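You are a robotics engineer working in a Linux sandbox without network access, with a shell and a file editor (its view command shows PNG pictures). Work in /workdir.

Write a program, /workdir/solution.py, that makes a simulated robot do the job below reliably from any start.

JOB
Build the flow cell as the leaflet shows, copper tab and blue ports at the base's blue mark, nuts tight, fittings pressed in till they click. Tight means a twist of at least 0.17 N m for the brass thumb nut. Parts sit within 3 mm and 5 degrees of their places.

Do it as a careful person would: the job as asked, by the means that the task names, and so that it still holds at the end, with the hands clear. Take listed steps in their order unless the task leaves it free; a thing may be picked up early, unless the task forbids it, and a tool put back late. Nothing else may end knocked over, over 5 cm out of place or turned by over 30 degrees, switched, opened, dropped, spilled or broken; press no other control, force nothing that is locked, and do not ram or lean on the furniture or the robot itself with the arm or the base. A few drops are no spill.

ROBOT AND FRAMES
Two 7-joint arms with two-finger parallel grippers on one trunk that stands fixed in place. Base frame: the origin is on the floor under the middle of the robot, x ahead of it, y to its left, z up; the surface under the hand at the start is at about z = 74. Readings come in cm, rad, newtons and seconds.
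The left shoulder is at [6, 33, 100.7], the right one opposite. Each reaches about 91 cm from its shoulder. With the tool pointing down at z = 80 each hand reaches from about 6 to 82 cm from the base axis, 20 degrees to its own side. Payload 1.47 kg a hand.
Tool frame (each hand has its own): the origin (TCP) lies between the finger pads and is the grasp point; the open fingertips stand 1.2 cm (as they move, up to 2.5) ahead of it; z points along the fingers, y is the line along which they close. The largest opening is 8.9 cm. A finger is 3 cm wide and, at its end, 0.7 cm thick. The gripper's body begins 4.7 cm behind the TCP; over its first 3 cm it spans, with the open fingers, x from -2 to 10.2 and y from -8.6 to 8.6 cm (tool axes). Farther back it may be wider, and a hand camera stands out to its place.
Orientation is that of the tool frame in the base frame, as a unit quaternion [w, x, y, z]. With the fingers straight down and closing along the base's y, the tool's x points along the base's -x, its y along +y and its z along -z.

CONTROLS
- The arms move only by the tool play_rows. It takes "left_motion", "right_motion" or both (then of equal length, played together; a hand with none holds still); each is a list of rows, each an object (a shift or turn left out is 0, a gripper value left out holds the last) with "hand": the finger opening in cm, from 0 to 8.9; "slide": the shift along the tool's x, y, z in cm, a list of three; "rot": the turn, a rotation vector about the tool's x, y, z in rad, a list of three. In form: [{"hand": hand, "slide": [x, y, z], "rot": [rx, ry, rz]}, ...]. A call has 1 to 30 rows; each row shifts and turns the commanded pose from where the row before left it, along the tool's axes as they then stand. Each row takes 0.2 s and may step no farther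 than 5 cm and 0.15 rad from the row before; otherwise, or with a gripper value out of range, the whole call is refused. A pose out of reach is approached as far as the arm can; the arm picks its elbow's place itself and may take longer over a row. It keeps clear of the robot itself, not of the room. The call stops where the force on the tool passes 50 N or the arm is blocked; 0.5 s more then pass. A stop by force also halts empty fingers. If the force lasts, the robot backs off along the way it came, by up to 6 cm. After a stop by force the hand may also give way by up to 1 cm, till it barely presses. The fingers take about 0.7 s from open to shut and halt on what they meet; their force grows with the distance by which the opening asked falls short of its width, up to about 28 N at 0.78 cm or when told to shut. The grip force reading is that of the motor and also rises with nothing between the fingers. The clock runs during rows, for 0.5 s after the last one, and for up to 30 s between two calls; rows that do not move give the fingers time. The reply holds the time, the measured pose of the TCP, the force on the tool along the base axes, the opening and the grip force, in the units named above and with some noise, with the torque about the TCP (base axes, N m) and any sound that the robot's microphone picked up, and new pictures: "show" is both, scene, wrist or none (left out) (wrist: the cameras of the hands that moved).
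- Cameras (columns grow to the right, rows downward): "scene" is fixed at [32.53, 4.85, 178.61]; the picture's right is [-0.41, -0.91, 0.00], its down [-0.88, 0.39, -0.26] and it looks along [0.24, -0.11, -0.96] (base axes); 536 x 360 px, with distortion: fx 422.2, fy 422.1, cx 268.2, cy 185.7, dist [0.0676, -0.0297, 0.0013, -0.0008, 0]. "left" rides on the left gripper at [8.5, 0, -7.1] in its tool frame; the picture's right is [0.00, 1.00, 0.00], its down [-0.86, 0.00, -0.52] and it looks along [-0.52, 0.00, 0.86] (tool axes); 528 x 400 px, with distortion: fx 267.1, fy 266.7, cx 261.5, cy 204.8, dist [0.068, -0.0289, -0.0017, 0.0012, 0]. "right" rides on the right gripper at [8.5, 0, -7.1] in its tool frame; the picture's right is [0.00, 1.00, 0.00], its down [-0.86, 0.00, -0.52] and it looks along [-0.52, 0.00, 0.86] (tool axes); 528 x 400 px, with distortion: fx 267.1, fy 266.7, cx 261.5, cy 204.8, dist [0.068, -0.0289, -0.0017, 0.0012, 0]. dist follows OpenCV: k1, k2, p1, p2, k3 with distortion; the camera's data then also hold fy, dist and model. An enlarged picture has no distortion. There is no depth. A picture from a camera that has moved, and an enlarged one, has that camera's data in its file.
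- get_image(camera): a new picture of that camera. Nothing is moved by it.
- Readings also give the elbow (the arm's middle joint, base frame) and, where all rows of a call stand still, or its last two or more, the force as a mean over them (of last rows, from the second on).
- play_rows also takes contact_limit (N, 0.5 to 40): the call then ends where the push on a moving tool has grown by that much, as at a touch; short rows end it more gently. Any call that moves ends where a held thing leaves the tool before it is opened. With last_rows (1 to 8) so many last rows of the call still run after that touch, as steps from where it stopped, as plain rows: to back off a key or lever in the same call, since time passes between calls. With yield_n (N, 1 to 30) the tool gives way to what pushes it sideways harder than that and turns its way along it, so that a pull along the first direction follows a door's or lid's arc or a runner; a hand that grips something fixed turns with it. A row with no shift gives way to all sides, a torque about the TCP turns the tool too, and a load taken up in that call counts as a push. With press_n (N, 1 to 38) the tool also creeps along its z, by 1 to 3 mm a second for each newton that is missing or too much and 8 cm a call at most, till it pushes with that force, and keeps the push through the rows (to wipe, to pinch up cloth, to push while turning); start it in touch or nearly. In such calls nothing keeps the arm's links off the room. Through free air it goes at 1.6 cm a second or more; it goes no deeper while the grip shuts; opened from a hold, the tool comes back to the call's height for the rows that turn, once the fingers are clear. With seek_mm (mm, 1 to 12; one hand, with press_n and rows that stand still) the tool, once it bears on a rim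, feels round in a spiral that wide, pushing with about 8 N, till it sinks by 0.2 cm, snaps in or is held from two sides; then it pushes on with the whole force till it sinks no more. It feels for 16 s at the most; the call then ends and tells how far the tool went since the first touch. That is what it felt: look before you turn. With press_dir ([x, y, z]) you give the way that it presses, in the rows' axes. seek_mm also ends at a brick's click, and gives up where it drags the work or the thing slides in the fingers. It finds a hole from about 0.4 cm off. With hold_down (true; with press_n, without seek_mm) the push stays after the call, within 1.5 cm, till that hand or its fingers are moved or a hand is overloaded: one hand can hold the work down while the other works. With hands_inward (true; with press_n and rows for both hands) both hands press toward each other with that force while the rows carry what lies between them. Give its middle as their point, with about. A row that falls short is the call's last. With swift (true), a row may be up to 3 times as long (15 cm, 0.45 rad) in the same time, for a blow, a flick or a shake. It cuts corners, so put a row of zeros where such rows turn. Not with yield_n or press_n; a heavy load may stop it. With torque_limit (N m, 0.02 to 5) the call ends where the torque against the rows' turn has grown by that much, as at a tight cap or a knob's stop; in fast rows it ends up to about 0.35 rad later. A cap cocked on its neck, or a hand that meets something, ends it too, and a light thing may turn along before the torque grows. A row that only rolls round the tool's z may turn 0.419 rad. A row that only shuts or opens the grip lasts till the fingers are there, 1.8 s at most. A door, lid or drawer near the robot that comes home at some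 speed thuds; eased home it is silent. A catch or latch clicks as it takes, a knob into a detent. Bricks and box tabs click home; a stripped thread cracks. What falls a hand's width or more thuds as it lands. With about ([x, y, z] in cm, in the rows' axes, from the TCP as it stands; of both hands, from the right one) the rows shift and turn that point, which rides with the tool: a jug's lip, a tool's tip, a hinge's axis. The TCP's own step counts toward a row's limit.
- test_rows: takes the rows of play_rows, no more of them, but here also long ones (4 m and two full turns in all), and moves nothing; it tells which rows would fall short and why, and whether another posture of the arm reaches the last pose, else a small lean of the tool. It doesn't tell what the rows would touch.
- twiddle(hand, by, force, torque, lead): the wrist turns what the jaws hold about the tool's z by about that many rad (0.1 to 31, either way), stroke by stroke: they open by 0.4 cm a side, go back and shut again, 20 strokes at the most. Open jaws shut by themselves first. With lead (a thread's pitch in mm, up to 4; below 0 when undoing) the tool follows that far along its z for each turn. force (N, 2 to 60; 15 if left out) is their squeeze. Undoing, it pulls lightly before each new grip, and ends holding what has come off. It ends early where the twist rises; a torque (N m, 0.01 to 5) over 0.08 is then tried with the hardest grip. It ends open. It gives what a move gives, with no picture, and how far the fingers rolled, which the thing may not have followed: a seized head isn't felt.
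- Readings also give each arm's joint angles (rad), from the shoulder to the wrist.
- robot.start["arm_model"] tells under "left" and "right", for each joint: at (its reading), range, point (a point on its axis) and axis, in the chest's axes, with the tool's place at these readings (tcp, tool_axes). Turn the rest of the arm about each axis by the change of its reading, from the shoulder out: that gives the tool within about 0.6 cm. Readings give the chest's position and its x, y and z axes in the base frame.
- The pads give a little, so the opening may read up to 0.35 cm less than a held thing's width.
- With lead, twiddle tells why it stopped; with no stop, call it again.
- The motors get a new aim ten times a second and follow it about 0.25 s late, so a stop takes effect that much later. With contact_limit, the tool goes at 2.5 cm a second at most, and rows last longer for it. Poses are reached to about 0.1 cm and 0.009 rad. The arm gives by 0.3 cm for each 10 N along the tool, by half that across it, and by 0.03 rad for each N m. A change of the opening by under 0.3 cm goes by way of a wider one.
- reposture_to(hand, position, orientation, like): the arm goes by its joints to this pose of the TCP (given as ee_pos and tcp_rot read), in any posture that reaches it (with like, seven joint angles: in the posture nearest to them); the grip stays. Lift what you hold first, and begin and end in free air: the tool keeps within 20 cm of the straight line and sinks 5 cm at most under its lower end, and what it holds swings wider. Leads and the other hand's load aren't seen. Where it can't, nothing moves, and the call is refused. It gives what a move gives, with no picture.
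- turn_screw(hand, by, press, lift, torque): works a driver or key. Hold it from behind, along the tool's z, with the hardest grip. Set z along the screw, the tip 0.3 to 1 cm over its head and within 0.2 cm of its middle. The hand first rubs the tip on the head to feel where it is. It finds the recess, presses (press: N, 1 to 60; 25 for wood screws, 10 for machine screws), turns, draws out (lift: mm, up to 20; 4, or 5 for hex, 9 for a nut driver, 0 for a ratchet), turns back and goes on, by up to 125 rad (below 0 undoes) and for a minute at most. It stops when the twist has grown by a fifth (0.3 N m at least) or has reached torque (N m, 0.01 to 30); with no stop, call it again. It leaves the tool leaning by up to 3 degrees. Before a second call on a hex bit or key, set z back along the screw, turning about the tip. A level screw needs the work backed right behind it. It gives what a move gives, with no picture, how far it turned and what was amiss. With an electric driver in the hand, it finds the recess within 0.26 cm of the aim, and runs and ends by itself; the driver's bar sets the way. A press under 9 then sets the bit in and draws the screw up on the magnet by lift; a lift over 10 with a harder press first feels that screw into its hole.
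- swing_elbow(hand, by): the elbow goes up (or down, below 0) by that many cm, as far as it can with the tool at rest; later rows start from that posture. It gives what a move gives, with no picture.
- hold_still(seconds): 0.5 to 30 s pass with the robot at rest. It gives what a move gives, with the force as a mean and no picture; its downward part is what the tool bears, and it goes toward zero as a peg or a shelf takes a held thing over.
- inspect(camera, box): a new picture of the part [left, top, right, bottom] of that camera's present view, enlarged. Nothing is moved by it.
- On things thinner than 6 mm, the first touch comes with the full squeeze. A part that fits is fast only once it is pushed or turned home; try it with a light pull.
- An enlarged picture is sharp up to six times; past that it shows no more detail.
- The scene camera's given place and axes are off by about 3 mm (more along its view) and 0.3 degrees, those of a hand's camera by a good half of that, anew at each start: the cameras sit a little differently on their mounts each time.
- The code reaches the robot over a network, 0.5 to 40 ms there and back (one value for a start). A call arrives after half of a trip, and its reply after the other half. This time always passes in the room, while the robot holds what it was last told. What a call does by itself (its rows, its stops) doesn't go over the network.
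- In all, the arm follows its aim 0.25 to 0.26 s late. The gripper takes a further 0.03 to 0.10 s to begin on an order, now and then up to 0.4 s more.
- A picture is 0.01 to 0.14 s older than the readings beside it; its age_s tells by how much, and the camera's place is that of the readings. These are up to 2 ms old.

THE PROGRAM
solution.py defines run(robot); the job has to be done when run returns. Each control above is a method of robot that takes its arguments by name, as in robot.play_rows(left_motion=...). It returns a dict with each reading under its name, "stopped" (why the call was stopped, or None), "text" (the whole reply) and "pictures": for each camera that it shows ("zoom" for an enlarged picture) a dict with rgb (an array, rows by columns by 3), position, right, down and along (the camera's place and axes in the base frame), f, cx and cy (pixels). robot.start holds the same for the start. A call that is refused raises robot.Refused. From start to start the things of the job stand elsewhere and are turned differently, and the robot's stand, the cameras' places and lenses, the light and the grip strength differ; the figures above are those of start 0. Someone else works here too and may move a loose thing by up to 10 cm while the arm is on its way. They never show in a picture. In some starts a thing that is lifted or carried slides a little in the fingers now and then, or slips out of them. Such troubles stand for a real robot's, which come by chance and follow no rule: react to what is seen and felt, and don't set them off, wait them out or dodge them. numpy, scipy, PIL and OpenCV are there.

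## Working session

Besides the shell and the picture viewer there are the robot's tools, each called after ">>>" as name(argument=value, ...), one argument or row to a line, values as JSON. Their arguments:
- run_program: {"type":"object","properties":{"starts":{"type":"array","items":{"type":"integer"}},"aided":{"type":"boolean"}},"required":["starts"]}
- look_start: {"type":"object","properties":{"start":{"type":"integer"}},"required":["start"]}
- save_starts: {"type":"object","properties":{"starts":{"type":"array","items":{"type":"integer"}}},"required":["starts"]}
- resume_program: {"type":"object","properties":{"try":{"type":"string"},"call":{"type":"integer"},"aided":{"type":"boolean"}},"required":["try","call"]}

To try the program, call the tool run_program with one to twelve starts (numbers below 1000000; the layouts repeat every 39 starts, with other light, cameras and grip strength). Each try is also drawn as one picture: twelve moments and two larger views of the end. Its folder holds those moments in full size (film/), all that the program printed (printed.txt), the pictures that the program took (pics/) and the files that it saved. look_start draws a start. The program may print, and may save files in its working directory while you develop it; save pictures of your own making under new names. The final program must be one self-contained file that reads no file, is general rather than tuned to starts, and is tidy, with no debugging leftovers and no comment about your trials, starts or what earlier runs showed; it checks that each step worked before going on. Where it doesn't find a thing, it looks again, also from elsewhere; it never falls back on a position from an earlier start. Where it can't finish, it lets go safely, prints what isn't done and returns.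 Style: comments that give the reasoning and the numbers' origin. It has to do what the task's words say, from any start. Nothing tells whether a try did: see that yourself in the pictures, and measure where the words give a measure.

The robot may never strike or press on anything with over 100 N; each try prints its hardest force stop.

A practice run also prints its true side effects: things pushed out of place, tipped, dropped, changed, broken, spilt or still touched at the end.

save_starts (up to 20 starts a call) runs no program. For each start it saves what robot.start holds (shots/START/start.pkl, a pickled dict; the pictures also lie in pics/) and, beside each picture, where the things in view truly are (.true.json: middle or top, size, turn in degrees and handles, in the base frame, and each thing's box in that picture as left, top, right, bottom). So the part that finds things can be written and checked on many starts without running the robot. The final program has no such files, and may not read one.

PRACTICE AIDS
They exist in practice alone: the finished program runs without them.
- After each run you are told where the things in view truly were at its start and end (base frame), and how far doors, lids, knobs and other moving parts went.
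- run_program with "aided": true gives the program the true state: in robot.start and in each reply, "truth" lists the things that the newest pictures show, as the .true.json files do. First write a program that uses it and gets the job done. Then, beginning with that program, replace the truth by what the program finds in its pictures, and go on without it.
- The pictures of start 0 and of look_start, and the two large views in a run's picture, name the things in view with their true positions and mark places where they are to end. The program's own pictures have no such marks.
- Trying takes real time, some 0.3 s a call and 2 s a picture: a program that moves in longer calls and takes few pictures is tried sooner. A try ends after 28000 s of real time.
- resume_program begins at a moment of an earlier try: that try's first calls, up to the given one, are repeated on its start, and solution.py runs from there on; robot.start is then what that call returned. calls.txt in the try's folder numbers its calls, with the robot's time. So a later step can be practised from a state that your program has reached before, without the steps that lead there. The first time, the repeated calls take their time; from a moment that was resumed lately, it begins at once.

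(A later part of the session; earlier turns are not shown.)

>>> run_program(
  starts=[20,21,22,23,24,25,26,27,28,29,30,31],
  aided=false,
)

```text
start 20: the program ran to its end; ended at 4069 s after 1720 calls; force stops 0; side effects: none; picture: runs/031_start20/film.png
truly, at the start (base frame, cm): cell base middle [60.7, -19.3, 78.2], turned -102.0 degrees; copper cathode middle [38.5, 9.8, 75.6], turned -175.0 degrees; black gasket middle [40.4, 1.9, 75.6], turned -175.0 degrees; white flow frame middle [61.8, -4.3, 75.9], turned 5.0 degrees; black gasket middle [51.4, -5.2, 75.6], turned 5.0 degrees; orange membrane middle [50.8, 2.8, 75.6], turned 5.0 degrees; black gasket middle [61.1, 3.6, 75.6], turned 5.0 degrees; white flow frame middle [41.1, -6.1, 75.9], turned -175.0 degrees; black gasket middle [50.1, 10.7, 75.6], turned 5.0 degrees; titanium anode middle [61.7, 11.7, 75.6], turned 5.0 degrees; carbon felt pad middle [48.3, -26.2, 74.5], turned 159.0 degrees; cell end plate middle [50.1, -43.6, 74.7], turned 127.0 degrees; brass thumb nut middle [58.4, -32.2, 74.8], turned 72.0 degrees; brass thumb nut middle [60.4, -37.0, 74.8], turned 91.0 degrees; brass thumb nut middle [64.6, -51.8, 74.8], turned -98.0 degrees; brass thumb nut middle [54.4, -56.7, 74.8], turned -43.0 degrees
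truly, at the end (base frame, cm): cell base middle [55.3, -21.7, 78.2], turned -110.0 degrees; copper cathode middle [55.7, -20.6, 76.1], turned 70.0 degrees; black gasket middle [55.3, -21.7, 76.4], turned -111.0 degrees; white flow frame middle [55.3, -21.7, 78.6], turned 70.0 degrees; black gasket middle [55.3, -21.7, 77.5], turned 70.0 degrees; orange membrane middle [55.3, -21.7, 77.8], turned 70.0 degrees; black gasket middle [55.3, -21.7, 79.2], turned 69.0 degrees; white flow frame middle [55.2, -21.7, 77.0], turned -110.0 degrees; black gasket middle [55.3, -21.7, 78.1], turned 70.0 degrees; titanium anode middle [54.8, -22.9, 79.5], turned -110.0 degrees; carbon felt pad middle [55.2, -21.7, 76.8], turned -111.0 degrees; cell end plate middle [55.2, -21.7, 80.3], turned -111.0 degrees; brass thumb nut middle [54.0, -16.4, 81.8], turned -45.0 degrees; brass thumb nut middle [56.5, -27.1, 81.8], turned 90.0 degrees; brass thumb nut middle [50.9, -25.0, 81.8], turned 135.0 degrees; brass thumb nut middle [59.7, -18.5, 81.8], turned 21.0 degrees
a copper cathode is not seen; looking again
no copper cathode was found; looking again
the flow frame does not go into its place; looking again
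the flow frame does not go into its place; looking again
the flow frame does not go into its place; looking again
the flow frame does not go into its place; looking again
the flow frame does not go into its place; looking again
the flow frame does not go into its place; looking again
the flow frame does not go into its place; looking again
the flow frame does not go into its place; looking again
the base is not where it was; looking again
there was no room to grasp the thumb nut; looking again
there was no room to grasp the thumb nut; looking again
The cell is built.

start 21: the program ran to its end; ended at 1777 s after 697 calls; force stops 0; side effects: none; picture: runs/031_start21/film.png
truly, at the start (base frame, cm): cell base middle [64.9, -9.2, 78.2], turned 63.0 degrees; copper cathode middle [46.4, 23.2, 75.6], turned 175.0 degrees; black gasket middle [46.9, 15.1, 75.6], turned 175.0 degrees; white flow frame middle [66.9, 5.3, 75.9], turned -5.0 degrees; black gasket middle [56.5, 6.2, 75.6], turned -5.0 degrees; orange membrane middle [57.2, 14.2, 75.6], turned -5.0 degrees; black gasket middle [67.6, 13.2, 75.6], turned -5.0 degrees; white flow frame middle [46.2, 7.2, 75.9], turned 175.0 degrees; black gasket middle [58.0, 22.2, 75.6], turned -5.0 degrees; titanium anode middle [69.5, 21.1, 75.6], turned -5.0 degrees; carbon felt pad middle [35.1, -6.5, 74.5], turned -173.0 degrees; cell end plate middle [42.7, -34.3, 74.7], turned -130.0 degrees; brass thumb nut middle [49.2, -11.8, 74.8], turned 12.0 degrees; brass thumb nut middle [64.8, -26.2, 74.8], turned -148.0 degrees; brass thumb nut middle [57.4, -26.9, 74.8], turned 121.0 degrees; brass thumb nut middle [64.4, -34.8, 74.8], turned 36.0 degrees
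truly, at the end (base frame, cm): cell base middle [64.9, -9.3, 78.2], turned 62.0 degrees; copper cathode middle [64.4, -10.3, 76.1], turned -118.0 degrees; black gasket middle [64.9, -9.3, 76.4], turned -118.0 degrees; white flow frame middle [64.9, -9.2, 78.6], turned 63.0 degrees; black gasket middle [65.0, -9.3, 77.5], turned 62.0 degrees; orange membrane middle [64.9, -9.3, 77.8], turned 63.0 degrees; black gasket middle [64.9, -9.2, 79.2], turned 62.0 degrees; white flow frame middle [64.9, -9.2, 77.0], turned -117.0 degrees; black gasket middle [64.9, -9.3, 78.1], turned 62.0 degrees; titanium anode middle [65.5, -8.2, 79.5], turned 63.0 degrees; carbon felt pad middle [65.0, -9.2, 76.8], turned -117.0 degrees; cell end plate middle [64.9, -9.2, 80.3], turned 62.0 degrees; brass thumb nut middle [65.4, -14.7, 81.8], turned -126.0 degrees; brass thumb nut middle [60.1, -12.0, 81.9], turned -101.0 degrees; brass thumb nut middle [64.4, -3.8, 81.8], turned 171.0 degrees; brass thumb nut middle [69.7, -6.6, 81.8], turned -133.0 degrees
The cell is built.

start 22: the program ran to its end; ended at 1696 s after 678 calls; force stops 0; side effects: none; picture: runs/031_start22/film.png
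truly, at the start (base frame, cm): cell base middle [52.9, -12.7, 78.2], turned -19.0 degrees; copper cathode middle [43.2, 18.3, 75.6], turned -174.0 degrees; black gasket middle [45.3, 10.5, 75.6], turned -174.0 degrees; white flow frame middle [66.8, 4.8, 75.9], turned 6.0 degrees; black gasket middle [56.5, 3.6, 75.6], turned 6.0 degrees; orange membrane middle [55.6, 11.6, 75.6], turned 6.0 degrees; black gasket middle [65.9, 12.7, 75.6], turned 6.0 degrees; white flow frame middle [46.1, 2.5, 75.9], turned -174.0 degrees; black gasket middle [54.7, 19.5, 75.6], turned 6.0 degrees; titanium anode middle [66.3, 20.8, 75.6], turned 6.0 degrees; carbon felt pad middle [49.0, -34.2, 74.5], turned 35.0 degrees; cell end plate middle [34.9, -24.9, 74.7], turned -153.0 degrees; brass thumb nut middle [75.0, -14.2, 74.8], turned 120.0 degrees; brass thumb nut middle [64.5, -26.6, 74.8], turned 95.0 degrees; brass thumb nut middle [58.9, -24.7, 74.8], turned 75.0 degrees; brass thumb nut middle [56.1, -31.2, 74.8], turned 77.0 degrees
truly, at the end (base frame, cm): cell base middle [52.9, -12.7, 78.2], turned -18.0 degrees; copper cathode middle [51.8, -12.4, 76.1], turned 162.0 degrees; black gasket middle [52.9, -12.7, 76.4], turned 162.0 degrees; white flow frame middle [52.9, -12.7, 78.6], turned -17.0 degrees; black gasket middle [52.9, -12.8, 77.5], turned -18.0 degrees; orange membrane middle [52.9, -12.7, 77.8], turned -18.0 degrees; black gasket middle [52.9, -12.8, 79.2], turned -17.0 degrees; white flow frame middle [52.9, -12.7, 77.0], turned 162.0 degrees; black gasket middle [52.9, -12.8, 78.1], turned -18.0 degrees; titanium anode middle [54.1, -13.1, 79.5], turned -18.0 degrees; cell end plate middle [52.9, -12.8, 80.3], turned -17.0 degrees; brass thumb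 nut middle [49.4, -8.5, 81.8], turned 121.0 degrees; brass thumb nut middle [56.3, -17.0, 81.8], turned -29.0 degrees; brass thumb nut middle [58.2, -11.3, 81.8], turned 135.0 degrees; brass thumb nut middle [47.6, -14.2, 81.8], turned -31.0 degrees; blue hose fitting middle [51.1, -13.8, 81.9], turned -173.0 degrees
the gasket is no longer in the right hand; looking again
the fingers closed to 1.65 cm on the thumb nut; looking again
The cell is built.

start 23: the program ran to its end; ended at 1566 s after 645 calls; force stops 0; side effects: none; picture: runs/031_start23/film.png
truly, at the start (base frame, cm): cell base middle [63.0, -8.8, 78.2], turned -158.0 degrees; copper cathode middle [40.4, 18.6, 75.6], turned -175.0 degrees; black gasket middle [42.3, 10.7, 75.6], turned -175.0 degrees; white flow frame middle [63.7, 4.7, 75.9], turned 5.0 degrees; black gasket middle [53.4, 3.7, 75.6], turned 5.0 degrees; orange membrane middle [52.6, 11.7, 75.6], turned 5.0 degrees; black gasket middle [63.0, 12.6, 75.6], turned 5.0 degrees; white flow frame middle [43.0, 2.8, 75.9], turned -175.0 degrees; black gasket middle [51.9, 19.7, 75.6], turned 5.0 degrees; titanium anode middle [63.5, 20.7, 75.6], turned 5.0 degrees; carbon felt pad middle [70.7, -44.6, 74.5], turned 130.0 degrees; cell end plate middle [45.4, -34.7, 74.7], turned 73.0 degrees; brass thumb nut middle [56.8, -18.8, 74.8], turned -98.0 degrees; brass thumb nut middle [58.5, -26.6, 74.8], turned -149.0 degrees; brass thumb nut middle [65.6, -19.3, 74.8], turned 122.0 degrees; brass thumb nut middle [57.2, -38.6, 74.8], turned -160.0 degrees
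truly, at the end (base frame, cm): cell base middle [63.0, -8.8, 78.2], turned -158.0 degrees; copper cathode middle [64.1, -8.4, 76.1], turned 22.0 degrees; black gasket middle [63.0, -8.9, 76.4], turned -159.0 degrees; white flow frame middle [63.0, -8.8, 78.6], turned 22.0 degrees; black gasket middle [63.0, -8.8, 77.5], turned 22.0 degrees; orange membrane middle [63.0, -8.9, 77.8], turned 22.0 degrees; black gasket middle [63.0, -8.9, 79.2], turned 21.0 degrees; white flow frame middle [63.0, -8.8, 77.0], turned -159.0 degrees; black gasket middle [63.0, -8.8, 78.1], turned 22.0 degrees; titanium anode middle [61.9, -9.3, 79.5], turned -158.0 degrees; cell end plate middle [63.0, -8.8, 80.3], turned -158.0 degrees; brass thumb nut middle [59.8, -13.3, 81.8], turned -119.0 degrees; brass thumb nut middle [57.6, -7.7, 81.8], turned 81.0 degrees; brass thumb nut middle [68.4, -9.9, 81.8], turned 126.0 degrees; brass thumb nut middle [66.1, -4.4, 81.8], turned 93.0 degrees; blue hose fitting middle [64.9, -9.6, 81.9], turned -77.0 degrees
the fingers closed to 1.59 cm on the thumb nut; looking again
The cell is built.

start 24: the program ran to its end; ended at 2227 s after 956 calls; force stops 0; side effects: none; picture: runs/031_start24/film.png
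truly, at the start (base frame, cm): cell base middle [60.4, -7.6, 78.2], turned -23.0 degrees; copper cathode middle [45.4, 19.8, 75.6], turned -173.0 degrees; black gasket middle [47.5, 12.0, 75.6], turned -173.0 degrees; white flow frame middle [69.1, 6.5, 75.9], turned 7.0 degrees; black gasket middle [58.8, 5.3, 75.6], turned 7.0 degrees; orange membrane middle [57.9, 13.2, 75.6], turned 7.0 degrees; black gasket middle [68.2, 14.4, 75.6], turned 7.0 degrees; white flow frame middle [48.5, 4.1, 75.9], turned -173.0 degrees; black gasket middle [56.9, 21.2, 75.6], turned 7.0 degrees; titanium anode middle [68.5, 22.5, 75.6], turned 7.0 degrees; carbon felt pad middle [43.0, -14.7, 74.5], turned -126.0 degrees; cell end plate middle [38.0, -26.6, 74.7], turned -73.0 degrees; brass thumb nut middle [58.7, -17.7, 74.8], turned 7.0 degrees; brass thumb nut middle [50.7, -17.7, 74.8], turned 110.0 degrees; brass thumb nut middle [55.0, -32.1, 74.8], turned 127.0 degrees; brass thumb nut middle [59.9, -26.4, 74.8], turned -82.0 degrees
truly, at the end (base frame, cm): cell base middle [60.3, -8.0, 78.2], turned -24.0 degrees; copper cathode middle [59.2, -7.5, 76.1], turned 156.0 degrees; black gasket middle [60.3, -8.0, 76.4], turned 156.0 degrees; white flow frame middle [60.3, -8.0, 78.6], turned -24.0 degrees; black gasket middle [60.3, -8.0, 77.5], turned -24.0 degrees; orange membrane middle [60.3, -8.0, 77.8], turned -24.0 degrees; black gasket middle [60.3, -8.0, 79.2], turned -24.0 degrees; white flow frame middle [60.3, -8.0, 77.0], turned 156.0 degrees; black gasket middle [60.3, -8.0, 78.1], turned -24.0 degrees; titanium anode middle [61.4, -8.5, 79.5], turned -24.0 degrees; carbon felt pad middle [60.3, -7.9, 76.8], turned 156.0 degrees; cell end plate middle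 [60.3, -8.0, 80.3], turned -24.0 degrees; brass thumb nut middle [57.3, -3.4, 81.8], turned 79.0 degrees; brass thumb nut middle [54.9, -8.9, 81.8], turned -84.0 degrees; brass thumb nut middle [65.7, -7.1, 81.8], turned 149.0 degrees; brass thumb nut middle [63.3, -12.6, 81.8], turned -161.0 degrees
the thumb nut is no longer in the right hand; looking again
the thumb nut is no longer in the right hand; looking again
the thumb nut is no longer in the right hand; looking again
The cell is built.

start 25: the program ran to its end; ended at 2068 s after 889 calls; force stops 0; side effects: none; picture: runs/031_start25/film.png
truly, at the start (base frame, cm): cell base middle [70.7, -9.2, 78.2], turned 98.0 degrees; copper cathode middle [51.6, 19.6, 75.6], turned 179.0 degrees; black gasket middle [52.6, 11.6, 75.6], turned 179.0 degrees; white flow frame middle [73.3, 3.2, 75.9], turned -1.0 degrees; black gasket middle [62.9, 3.4, 75.6], turned -1.0 degrees; orange membrane middle [63.0, 11.4, 75.6], turned -1.0 degrees; black gasket middle [73.4, 11.2, 75.6], turned -1.0 degrees; white flow frame middle [52.5, 3.6, 75.9], turned 179.0 degrees; black gasket middle [63.2, 19.4, 75.6], turned -1.0 degrees; titanium anode middle [74.8, 19.2, 75.6], turned -1.0 degrees; carbon felt pad middle [63.4, -19.5, 74.5], turned -177.0 degrees; cell end plate middle [51.3, -10.5, 74.7], turned -143.0 degrees; brass thumb nut middle [65.4, -24.1, 74.8], turned 86.0 degrees; brass thumb nut middle [61.6, -29.3, 74.8], turned 13.0 degrees; brass thumb nut middle [55.3, -31.5, 74.8], turned 97.0 degrees; brass thumb nut middle [65.2, -35.6, 74.8], turned 98.0 degrees
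truly, at the end (base frame, cm): cell base middle [66.4, -9.1, 78.2], turned 91.0 degrees; copper cathode middle [66.5, -10.4, 76.1], turned -90.0 degrees; black gasket middle [66.4, -9.2, 76.4], turned -89.0 degrees; white flow frame middle [66.4, -9.1, 78.6], turned 91.0 degrees; black gasket middle [66.5, -9.1, 77.5], turned 90.0 degrees; orange membrane middle [66.4, -9.1, 77.8], turned 90.0 degrees; black gasket middle [66.4, -9.1, 79.2], turned 91.0 degrees; white flow frame middle [66.4, -9.1, 77.0], turned -89.0 degrees; black gasket middle [66.4, -9.1, 78.1], turned 91.0 degrees; titanium anode middle [66.4, -7.9, 79.5], turned 91.0 degrees; carbon felt pad middle [66.3, -9.2, 76.8], turned 91.0 degrees; cell end plate middle [66.4, -9.1, 80.3], turned 91.0 degrees; brass thumb nut middle [63.5, -13.7, 81.8], turned 70.0 degrees; brass thumb nut middle [63.4, -4.5, 81.8], turned 18.0 degrees; brass thumb nut middle [69.5, -13.7, 81.8], turned -90.0 degrees; brass thumb nut middle [69.4, -4.5, 81.8], turned 2.0 degrees
the titanium anode is no longer in the left hand; looking again
the end plate is no longer in the right hand; looking again
the thumb nut is no longer in the right hand; looking again
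the red fitting is no longer in the right hand; looking again
The cell is built.

start 26: the program ran to its end; ended at 1655 s after 677 calls; force stops 0; side effects: none; picture: runs/031_start26/film.png
truly, at the start (base frame, cm): cell base middle [52.3, -8.6, 78.2], turned 118.0 degrees; copper cathode middle [50.2, 22.0, 75.6], turned -180.0 degrees; black gasket middle [51.4, 14.0, 75.6], turned -180.0 degrees; white flow frame middle [72.3, 6.1, 75.9], turned 0.0 degrees; black gasket middle [61.9, 6.0, 75.6], turned 0.0 degrees; orange membrane middle [61.8, 14.0, 75.6], turned 0.0 degrees; black gasket middle [72.2, 14.1, 75.6], turned 0.0 degrees; white flow frame middle [51.5, 6.0, 75.9], turned -180.0 degrees; black gasket middle [61.8, 22.0, 75.6], turned 0.0 degrees; titanium anode middle [73.4, 22.1, 75.6], turned 0.0 degrees; carbon felt pad middle [51.6, -44.1, 74.5], turned 139.0 degrees; cell end plate middle [45.9, -28.3, 74.7], turned 21.0 degrees; brass thumb nut middle [64.9, -9.4, 74.8], turned -80.0 degrees; brass thumb nut middle [66.1, -18.9, 74.8], turned 20.0 degrees; brass thumb nut middle [59.6, -35.2, 74.8], turned -13.0 degrees; brass thumb nut middle [65.0, -32.0, 74.8], turned -172.0 degrees
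truly, at the end (base frame, cm): cell base middle [52.4, -8.7, 78.2], turned 118.0 degrees; copper cathode middle [53.0, -9.7, 76.1], turned -62.0 degrees; black gasket middle [52.4, -8.6, 76.4], turned -62.0 degrees; white flow frame middle [52.4, -8.7, 78.6], turned -62.0 degrees; black gasket middle [52.4, -8.7, 77.5], turned -62.0 degrees; orange membrane middle [52.4, -8.7, 77.8], turned -62.0 degrees; black gasket middle [52.4, -8.7, 79.2], turned -63.0 degrees; white flow frame middle [52.4, -8.6, 77.0], turned 118.0 degrees; black gasket middle [52.4, -8.6, 78.1], turned -62.0 degrees; titanium anode middle [51.8, -7.5, 79.5], turned 118.0 degrees; cell end plate middle [52.4, -8.7, 80.3], turned 118.0 degrees; brass thumb nut middle [51.9, -14.1, 81.8], turned -102.0 degrees; brass thumb nut middle [52.9, -3.2, 81.8], turned -131.0 degrees; brass thumb nut middle [57.2, -11.3, 81.8], turned -173.0 degrees; brass thumb nut middle [47.6, -6.0, 81.8], turned -140.0 degrees; blue hose fitting middle [51.8, -10.6, 81.9], turned 163.0 degrees
The cell is built.

start 27: the program ran to its end; ended at 1781 s after 706 calls; force stops 0; side effects: none; picture: runs/031_start27/film.png
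truly, at the start (base frame, cm): cell base middle [63.2, -17.9, 78.2], turned -87.0 degrees; copper cathode middle [54.7, 10.7, 75.6], turned -180.0 degrees; black gasket middle [55.9, 2.7, 75.6], turned -180.0 degrees; white flow frame middle [76.8, -5.2, 75.9], turned 0.0 degrees; black gasket middle [66.4, -5.3, 75.6], turned 0.0 degrees; orange membrane middle [66.3, 2.7, 75.6], turned 0.0 degrees; black gasket middle [76.7, 2.8, 75.6], turned 0.0 degrees; white flow frame middle [56.0, -5.3, 75.9], turned -180.0 degrees; black gasket middle [66.3, 10.7, 75.6], turned 0.0 degrees; titanium anode middle [77.9, 10.8, 75.6], turned 0.0 degrees; carbon felt pad middle [58.8, -54.4, 74.5], turned -135.0 degrees; cell end plate middle [52.4, -33.5, 74.7], turned -66.0 degrees; brass thumb nut middle [72.0, -18.4, 74.8], turned 142.0 degrees; brass thumb nut middle [65.0, -29.6, 74.8], turned -174.0 degrees; brass thumb nut middle [63.3, -41.1, 74.8], turned 77.0 degrees; brass thumb nut middle [70.0, -54.3, 74.8], turned -121.0 degrees
truly, at the end (base frame, cm): cell base middle [63.0, -18.1, 78.2], turned -89.0 degrees; copper cathode middle [63.0, -16.9, 76.1], turned 91.0 degrees; black gasket middle [63.0, -18.0, 76.4], turned -89.0 degrees; white flow frame middle [62.9, -18.1, 78.6], turned 91.0 degrees; black gasket middle [63.0, -18.0, 77.5], turned 91.0 degrees; orange membrane middle [63.0, -18.0, 77.8], turned 91.0 degrees; black gasket middle [62.9, -18.1, 79.2], turned 91.0 degrees; white flow frame middle [63.0, -18.1, 77.0], turned -89.0 degrees; black gasket middle [62.9, -18.1, 78.1], turned 91.0 degrees; titanium anode middle [63.0, -19.3, 79.5], turned -89.0 degrees; cell end plate middle [62.9, -18.1, 80.3], turned -89.0 degrees; brass thumb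 nut middle [60.1, -22.7, 81.8], turned -105.0 degrees; brass thumb nut middle [66.1, -22.6, 81.8], turned -109.0 degrees; brass thumb nut middle [59.8, -13.5, 81.8], turned -50.0 degrees; brass thumb nut middle [65.8, -13.4, 81.8], turned 167.0 degrees; blue hose fitting middle [61.4, -16.7, 81.9], turned -78.0 degrees
The cell is built.

start 28: the program ran to its end; ended at 1602 s after 652 calls; force stops 0; side effects: none; picture: runs/031_start28/film.png
truly, at the start (base frame, cm): cell base middle [58.3, -10.9, 78.2], turned -66.0 degrees; copper cathode middle [49.1, 21.9, 75.6], turned 179.0 degrees; black gasket middle [50.2, 13.8, 75.6], turned 179.0 degrees; white flow frame middle [70.8, 5.5, 75.9], turned -1.0 degrees; black gasket middle [60.4, 5.7, 75.6], turned -1.0 degrees; orange membrane middle [60.6, 13.7, 75.6], turned -1.0 degrees; black gasket middle [71.0, 13.5, 75.6], turned -1.0 degrees; white flow frame middle [50.0, 5.8, 75.9], turned 179.0 degrees; black gasket middle [60.7, 21.7, 75.6], turned -1.0 degrees; titanium anode middle [72.3, 21.5, 75.6], turned -1.0 degrees; carbon felt pad middle [55.9, -43.9, 74.5], turned 18.0 degrees; cell end plate middle [37.1, -12.2, 74.7], turned 47.0 degrees; brass thumb nut middle [72.5, -10.0, 74.8], turned 2.0 degrees; brass thumb nut middle [74.3, -15.7, 74.8], turned 73.0 degrees; brass thumb nut middle [48.7, -32.4, 74.8], turned 115.0 degrees; brass thumb nut middle [64.5, -39.9, 74.8], turned 176.0 degrees
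truly, at the end (base frame, cm): cell base middle [58.3, -11.0, 78.2], turned -67.0 degrees; copper cathode middle [57.8, -9.9, 76.1], turned 113.0 degrees; black gasket middle [58.2, -11.0, 76.4], turned 113.0 degrees; white flow frame middle [58.3, -11.0, 78.6], turned -67.0 degrees; black gasket middle [58.3, -11.0, 77.5], turned -67.0 degrees; orange membrane middle [58.3, -11.0, 77.8], turned -67.0 degrees; black gasket middle [58.3, -11.0, 79.2], turned -67.0 degrees; white flow frame middle [58.3, -11.0, 77.0], turned 113.0 degrees; black gasket middle [58.3, -10.9, 78.1], turned -67.0 degrees; titanium anode middle [58.7, -12.1, 79.5], turned -67.0 degrees; cell end plate middle [58.2, -11.0, 80.3], turned -66.0 degrees; brass thumb nut middle [57.3, -16.4, 81.8], turned 175.0 degrees; brass thumb nut middle [59.2, -5.5, 81.9], turned 175.0 degrees; brass thumb nut middle [53.7, -7.9, 81.8], turned -40.0 degrees; brass thumb nut middle [62.8, -14.0, 81.9], turned -54.0 degrees; blue hose fitting middle [59.0, -9.1, 82.0], turned 117.0 degrees
The cell is built.

start 29: the program ran to its end; ended at 1780 s after 713 calls; force stops 0; side effects: none; picture: runs/031_start29/film.png
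truly, at the start (base frame, cm): cell base middle [60.5, -10.9, 78.2], turned -89.0 degrees; copper cathode middle [51.2, 19.5, 75.6], turned -180.0 degrees; black gasket middle [52.4, 11.5, 75.6], turned -180.0 degrees; white flow frame middle [73.2, 3.5, 75.9], turned 0.0 degrees; black gasket middle [62.8, 3.5, 75.6], turned 0.0 degrees; orange membrane middle [62.8, 11.5, 75.6], turned 0.0 degrees; black gasket middle [73.2, 11.5, 75.6], turned 0.0 degrees; white flow frame middle [52.4, 3.5, 75.9], turned -180.0 degrees; black gasket middle [62.8, 19.5, 75.6], turned 0.0 degrees; titanium anode middle [74.4, 19.5, 75.6], turned 0.0 degrees; carbon felt pad middle [56.4, -41.5, 74.5], turned -162.0 degrees; cell end plate middle [42.4, -10.8, 74.7], turned -81.0 degrees; brass thumb nut middle [48.5, -24.0, 74.8], turned -2.0 degrees; brass thumb nut middle [60.1, -31.2, 74.8], turned -120.0 degrees; brass thumb nut middle [55.8, -24.8, 74.8], turned -53.0 degrees; brass thumb nut middle [63.4, -41.7, 74.8], turned 38.0 degrees
truly, at the end (base frame, cm): cell base middle [60.5, -11.1, 78.2], turned -89.0 degrees; copper cathode middle [60.5, -9.9, 76.1], turned 90.0 degrees; black gasket middle [60.6, -11.0, 76.4], turned -90.0 degrees; white flow frame middle [60.5, -11.1, 78.6], turned 91.0 degrees; black gasket middle [60.6, -11.0, 77.5], turned 90.0 degrees; orange membrane middle [60.6, -11.0, 77.8], turned 91.0 degrees; black gasket middle [60.5, -11.0, 79.2], turned 91.0 degrees; white flow frame middle [60.6, -11.0, 77.0], turned -90.0 degrees; black gasket middle [60.5, -11.0, 78.1], turned 90.0 degrees; titanium anode middle [60.6, -12.3, 79.5], turned -89.0 degrees; carbon felt pad middle [60.6, -10.9, 76.8], turned -90.0 degrees; cell end plate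 middle [60.5, -11.1, 80.3], turned -89.0 degrees; brass thumb nut middle [57.5, -6.5, 81.8], turned -122.0 degrees; brass thumb nut middle [57.6, -15.7, 81.8], turned 53.0 degrees; brass thumb nut middle [63.6, -15.6, 81.8], turned -49.0 degrees; brass thumb nut middle [63.5, -6.4, 81.9], turned 42.0 degrees
the right hand met something on its way down; looking again
The cell is built.

start 30: the program ran to its end; ended at 1538 s after 608 calls; force stops 0; side effects: none; picture: runs/031_start30/film.png
truly, at the start (base frame, cm): cell base middle [62.5, -12.4, 78.2], turned -168.0 degrees; copper cathode middle [42.6, 23.0, 75.6], turned 160.0 degrees; black gasket middle [41.0, 15.0, 75.6], turned 160.0 degrees; white flow frame middle [57.7, 0.3, 75.9], turned -20.0 degrees; black gasket middle [48.0, 3.9, 75.6], turned -20.0 degrees; orange membrane middle [50.7, 11.4, 75.6], turned -20.0 degrees; black gasket middle [60.5, 7.8, 75.6], turned -20.0 degrees; white flow frame middle [38.2, 7.5, 75.9], turned 160.0 degrees; black gasket middle [53.5, 18.9, 75.6], turned -20.0 degrees; titanium anode middle [64.4, 14.9, 75.6], turned -20.0 degrees; carbon felt pad middle [54.4, -27.2, 74.5], turned 5.0 degrees; cell end plate middle [42.9, -15.2, 74.7], turned -77.0 degrees; brass thumb nut middle [73.9, -10.0, 74.8], turned 35.0 degrees; brass thumb nut middle [57.1, -22.2, 74.8], turned 119.0 degrees; brass thumb nut middle [60.2, -28.4, 74.8], turned -67.0 degrees; brass thumb nut middle [58.3, -41.5, 74.8], turned 49.0 degrees
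truly, at the end (base frame, cm): cell base middle [62.5, -12.5, 78.2], turned -168.0 degrees; copper cathode middle [63.6, -12.2, 76.1], turned 13.0 degrees; black gasket middle [62.5, -12.5, 77.5], turned -168.0 degrees; white flow frame middle [62.5, -12.5, 78.6], turned 12.0 degrees; black gasket middle [62.5, -12.5, 76.4], turned 12.0 degrees; orange membrane middle [62.5, -12.5, 77.8], turned 13.0 degrees; black gasket middle [62.5, -12.5, 78.1], turned 12.0 degrees; white flow frame middle [62.4, -12.5, 77.0], turned -168.0 degrees; black gasket middle [62.5, -12.5, 79.2], turned 13.0 degrees; titanium anode middle [61.3, -12.8, 79.5], turned -168.0 degrees; carbon felt pad middle [62.5, -12.5, 76.9], turned 12.0 degrees; cell end plate middle [62.5, -12.5, 80.3], turned -168.0 degrees; brass thumb nut middle [67.6, -14.4, 81.9], turned 88.0 degrees; brass thumb nut middle [66.3, -8.6, 81.8], turned 3.0 degrees; brass thumb nut middle [57.4, -10.5, 81.8], turned 151.0 degrees; brass thumb nut middle [58.6, -16.4, 81.8], turned 33.0 degrees
The cell is built.

start 31: the program ran to its end; ended at 2051 s after 850 calls; force stops 0; side effects: none; picture: runs/031_start31/film.png
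truly, at the start (base frame, cm): cell base middle [65.1, -8.9, 78.2], turned -69.0 degrees; copper cathode middle [46.5, 21.9, 75.6], turned 174.0 degrees; black gasket middle [46.9, 13.9, 75.6], turned 174.0 degrees; white flow frame middle [66.8, 3.8, 75.9], turned -6.0 degrees; black gasket middle [56.5, 4.9, 75.6], turned -6.0 degrees; orange membrane middle [57.3, 12.8, 75.6], turned -6.0 degrees; black gasket middle [67.6, 11.8, 75.6], turned -6.0 degrees; white flow frame middle [46.2, 5.9, 75.9], turned 174.0 degrees; black gasket middle [58.1, 20.8, 75.6], turned -6.0 degrees; titanium anode middle [69.6, 19.6, 75.6], turned -6.0 degrees; carbon felt pad middle [47.0, -31.6, 74.5], turned 154.0 degrees; cell end plate middle [46.5, -21.6, 74.7], turned 88.0 degrees; brass thumb nut middle [55.1, -15.9, 74.8], turned -102.0 degrees; brass thumb nut middle [54.9, -32.6, 74.8], turned -74.0 degrees; brass thumb nut middle [77.0, -32.7, 74.8], turned -148.0 degrees; brass thumb nut middle [55.2, -45.0, 74.8], turned -71.0 degrees
truly, at the end (base frame, cm): cell base middle [64.9, -9.1, 78.2], turned -69.0 degrees; copper cathode middle [64.5, -7.9, 76.1], turned 111.0 degrees; black gasket middle [64.9, -9.0, 76.4], turned -69.0 degrees; white flow frame middle [64.9, -9.1, 78.6], turned 111.0 degrees; black gasket middle [64.9, -9.1, 77.5], turned 111.0 degrees; orange membrane middle [64.9, -9.0, 77.8], turned 111.0 degrees; black gasket middle [64.9, -9.1, 79.2], turned 111.0 degrees; white flow frame middle [64.9, -9.0, 77.0], turned -69.0 degrees; black gasket middle [64.9, -9.1, 78.1], turned 110.0 degrees; titanium anode middle [65.3, -10.2, 79.5], turned -69.0 degrees; cell end plate middle [64.9, -9.1, 80.3], turned -69.0 degrees; brass thumb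 nut middle [69.3, -12.3, 81.8], turned -93.0 degrees; brass thumb nut middle [60.5, -5.9, 81.8], turned 146.0 degrees; brass thumb nut middle [63.7, -14.4, 81.8], turned 87.0 degrees; brass thumb nut middle [66.1, -3.7, 81.8], turned -102.0 degrees; blue hose fitting middle [65.8, -7.2, 81.9], turned 150.0 degrees
the copper cathode is no longer in the right hand; looking again
the gasket is no longer in the right hand; looking again
the fingers closed to 1.64 cm on the thumb nut; looking again
The cell is built.
```

```bash
cd /workdir; ls runs/031_start20; ls runs/031_start20/pics | wc -l; ls runs/031_start20/film; cat runs/031_start20/printed.txt; df -h . | tail -1; head -c 1500 runs/031_start20/calls.txt
```

```text
calls.txt
film
film.png
pics
printed.txt
solution.py
796
00_0s.png
01_68s.png
02_207s.png
03_323s.png
04_548s.png
05_866s.png
06_1335s.png
07_1658s.png
08_2056s.png
09_2533s.png
10_3502s.png
11_4069s.png
a copper cathode is not seen; looking again
no copper cathode was found; looking again
the flow frame does not go into its place; looking again
the flow frame does not go into its place; looking again
the flow frame does not go into its place; looking again
the flow frame does not go into its place; looking again
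the flow frame does not go into its place; looking again
the flow frame does not go into its place; looking again
the flow frame does not go into its place; looking again
the flow frame does not go into its place; looking again
the base is not where it was; looking again
there was no room to grasp the thumb nut; looking again
there was no room to grasp the thumb nut; looking again
The cell is built.
/dev/vda        252G  3.6G   78G   5% /
1 1.3 s play_rows
2 1.4 s inspect
3 3.9 s reposture_to
4 7.5 s reposture_to
5 7.5 s inspect
6 8.8 s reposture_to
7 8.8 s inspect
8 10.1 s reposture_to
9 10.1 s inspect
10 12.4 s reposture_to
11 12.4 s inspect
12 14.2 s reposture_to
13 14.2 s inspect
14 15.4 s reposture_to
15 15.5 s inspect
16 18.5 s reposture_to
17 21.4 s reposture_to
18 21.4 s inspect
19 22.5 s reposture_to
20 22.5 s inspect
21 24.3 s reposture_to
22 24.3 s inspect
23 27.7 s reposture_to
24 29.7 s reposture_to
25 29.7 s inspect
26 32.3 s reposture_to
27 32.3 s inspect
28 38.1 s reposture_to
29 38.1 s inspect
30 40.6 s reposture_to
31 40.6 s inspect
32 55.4 s reposture_to
33 55.4 s inspect
34 57.5 s reposture_to
35 57.5 s inspect
36 58.7 s reposture_to
37 58.7 s inspect
38 61.0 s reposture_to
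39 61.0 s inspect
40 62.1 s reposture_to
41 62.1 s inspect
42 64.2 s reposture_to
43 64.2 s inspect
44 68.2 s reposture_to
45 68.2 s inspect
46 70.7 s reposture_to
47 70.7 s inspect
48 73.2 s reposture_to
49 73.2 s inspect
50 75.8 s reposture_to
51 75.8 s inspect
52 94.7 s reposture_to
53 94.7 s inspect
54 96.2 s reposture_to
55 96.3 s inspect
56 103.2 s reposture_to
57 103.2 s inspect
58 105.7 s reposture_to
59 105.7 s inspect
60 111.7 s reposture_to
61 111.7 s inspect
62 114.3 s reposture_to
63 114.3 s inspect
64 123.3 s reposture_to
65 123.3 s inspect
66 125.5 s reposture_to
67 125.5 s inspect
68 126.7 s reposture_to
69 126.7 s inspect
70 129.0 s reposture_to
71 129.0 s inspect
72 130.1 s reposture_to
73 130.1 s inspe
```

View /workdir/runs/031_start20/film.png

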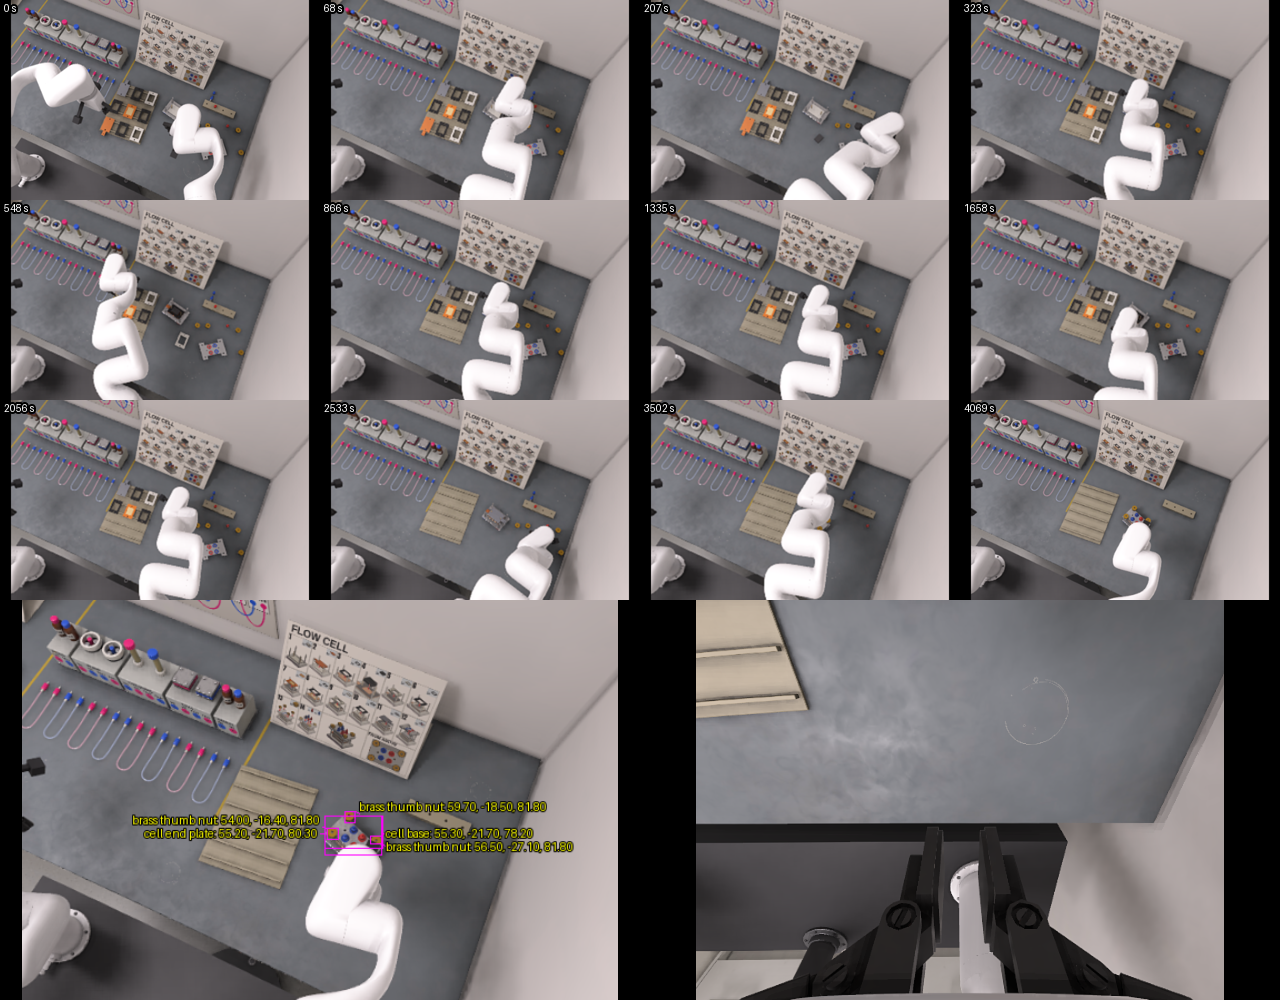

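```bash
cd /workdir; ls runs/031_start20/pics | head -8; ls runs/031_start20/pics | grep png | wc -l; cat runs/031_start20/pics/$(ls runs/031_start20/pics | grep json | sed -n 60p); awk '$2>300 && $2<900' runs/031_start20/calls.txt | awk '{printf "%s:%s:%s ", $1,$2,substr($4,1,4)}'
```

```text
000_left.json
000_left.png
000_right.json
000_right.png
000_scene.json
000_scene.png
002_zoom.json
002_zoom.png
398
{"position": [33.13, -30.81, 96.76], "right": [-0.7089, 0.7054, 0.0019], "down": [0.6031, 0.6047, 0.5203], "along": [0.3658, 0.3701, -0.8539], "f": 616.2, "cx": 259.9, "cy": 144.4, "age_s": 0.024}161:301.7:play 162:304.3:play 163:305.7:play 164:307.0:play 165:309.1:play 166:311.8:repo 167:312.7:play 168:312.7:insp 169:313.5:play 170:316.8:play 171:317.5:play 172:320.2:play 173:321.3:play 174:323.1:play 175:324.4:play 176:325.5:play 177:326.8:play 178:328.5:play 179:330.1:play 180:330.1:insp 181:332.9:repo 182:333.8:play 183:333.8:insp 184:335.6:play 185:338.3:play 186:339.2:play 187:340.7:play 188:342.6:play 189:345.4:repo 190:346.5:play 191:346.5:insp 192:347.3:play 193:349.2:play 194:351.9:play 195:355.8:play 196:357.6:play 197:358.9:play 198:360.2:play 199:361.0:play 200:361.0:insp 201:361.8:play 202:363.7:play 203:366.2:play 204:370.1:play 205:371.8:play 206:388.9:play 207:390.5:play 208:391.8:play 209:393.3:play 210:394.1:play 211:394.1:insp 212:394.9:play 213:396.8:play 214:397.7:play 215:400.4:play 216:404.3:play 217:406.1:play 218:423.1:play 219:424.9:play 220:426.2:play 221:427.7:play 222:428.5:play 223:428.5:insp 224:429.5:play 225:431.4:play 226:434.1:play 227:438.0:play 228:439.8:play 229:456.9:play 230:458.3:play 231:459.6:play 232:461.1:play 233:462.1:play 234:464.8:repo 235:464.8:insp 236:466.8:play 237:469.9:play 238:472.3:play 239:473.2:play 240:474.9:play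 241:476.8:play 242:477.9:play 243:480.4:repo 244:480.4:insp 245:482.6:repo 246:482.6:insp 247:483.7:repo 248:483.7:insp 249:485.4:repo 250:485.4:insp 251:487.2:repo 252:487.2:insp 253:488.5:repo 254:488.5:insp 255:491.3:repo 256:491.3:insp 257:494.5:repo 258:494.5:insp 259:496.9:repo 260:496.9:insp 261:499.5:repo 262:499.6:insp 263:517.6:repo 264:517.6:insp 265:520.1:repo 266:520.1:insp 267:526.0:repo 268:526.0:insp 269:528.5:repo 270:528.5:insp 271:540.0:repo 272:540.0:insp 273:542.5:repo 274:542.5:insp 275:548.2:repo 276:548.2:insp 277:550.5:repo 278:550.5:insp 279:567.3:repo 280:568.3:play 281:568.3:insp 282:570.2:play 283:573.0:play 284:574.4:play 285:575.9:play 286:578.0:play 287:581.0:repo 288:582.1:play 289:582.1:insp 290:582.9:play 291:584.9:play 292:587.6:play 293:591.2:play 294:593.0:play 295:594.4:play 296:595.7:play 297:596.5:play 298:596.5:insp 299:597.3:play 300:599.2:play 301:601.9:play 302:605.6:play 303:607.3:play 304:624.4:play 305:625.7:play 306:627.0:play 307:628.4:play 308:629.1:play 309:629.2:insp 310:630.0:play 311:631.9:play 312:632.7:play 313:633.4:play 314:636.1:play 315:639.8:play 316:641.6:play 317:658.8:play 318:660.3:play 319:661.6:play 320:663.1:play 321:663.9:play 322:663.9:insp 323:664.8:play 324:666.7:play 325:667.4:play 326:670.1:play 327:674.0:play 328:675.8:play 329:692.9:play 330:694.6:play 331:695.9:play 332:697.4:play 333:698.3:play 334:701.1:repo 335:701.1:insp 336:702.4:repo 337:703.9:play 338:706.8:play 339:709.8:play 340:710.7:play 341:712.4:play 342:714.4:play 343:715.3:play 344:717.0:repo 345:717.0:insp 346:719.1:repo 347:719.1:insp 348:720.4:repo 349:720.4:insp 350:722.8:repo 351:722.8:insp 352:724.6:repo 353:724.6:insp 354:726.1:repo 355:726.1:insp 356:730.0:repo 357:730.0:insp 358:732.6:repo 359:732.6:insp 360:735.7:repo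 361:735.7:insp 362:738.4:repo 363:738.4:insp 364:755.0:repo 365:755.0:insp 366:757.5:repo 367:757.5:insp 368:763.3:repo 369:763.3:insp 370:765.8:repo 371:765.8:insp 372:776.4:repo 373:776.4:insp 374:778.8:repo 375:778.8:insp 376:784.5:repo 377:784.6:insp 378:786.8:repo 379:786.8:insp 380:800.6:repo 381:800.6:insp 382:801.4:repo 383:801.4:insp 384:808.8:repo 385:810.0:play 386:810.0:insp 387:811.9:play 388:814.5:play 389:815.4:play 390:816.9:play 391:819.0:play 392:821.2:repo 393:822.4:play 394:822.4:insp 395:823.2:play 396:825.1:play 397:825.8:play 398:826.6:play 399:829.1:play 400:832.9:play 401:834.9:play 402:836.2:play 403:837.5:play 404:838.3:play 405:838.3:insp 406:839.2:play 407:841.1:play 408:843.6:play 409:847.5:play 410:849.2:play 411:866.3:play 412:867.6:play 413:869.0:play 414:870.3:play 415:871.1:play 416:871.1:insp 417:871.9:play 418:873.8:play 419:874.5:play 420:875.3:play 421:878.0:play 422:881.9:play 423:883.6:play 
```

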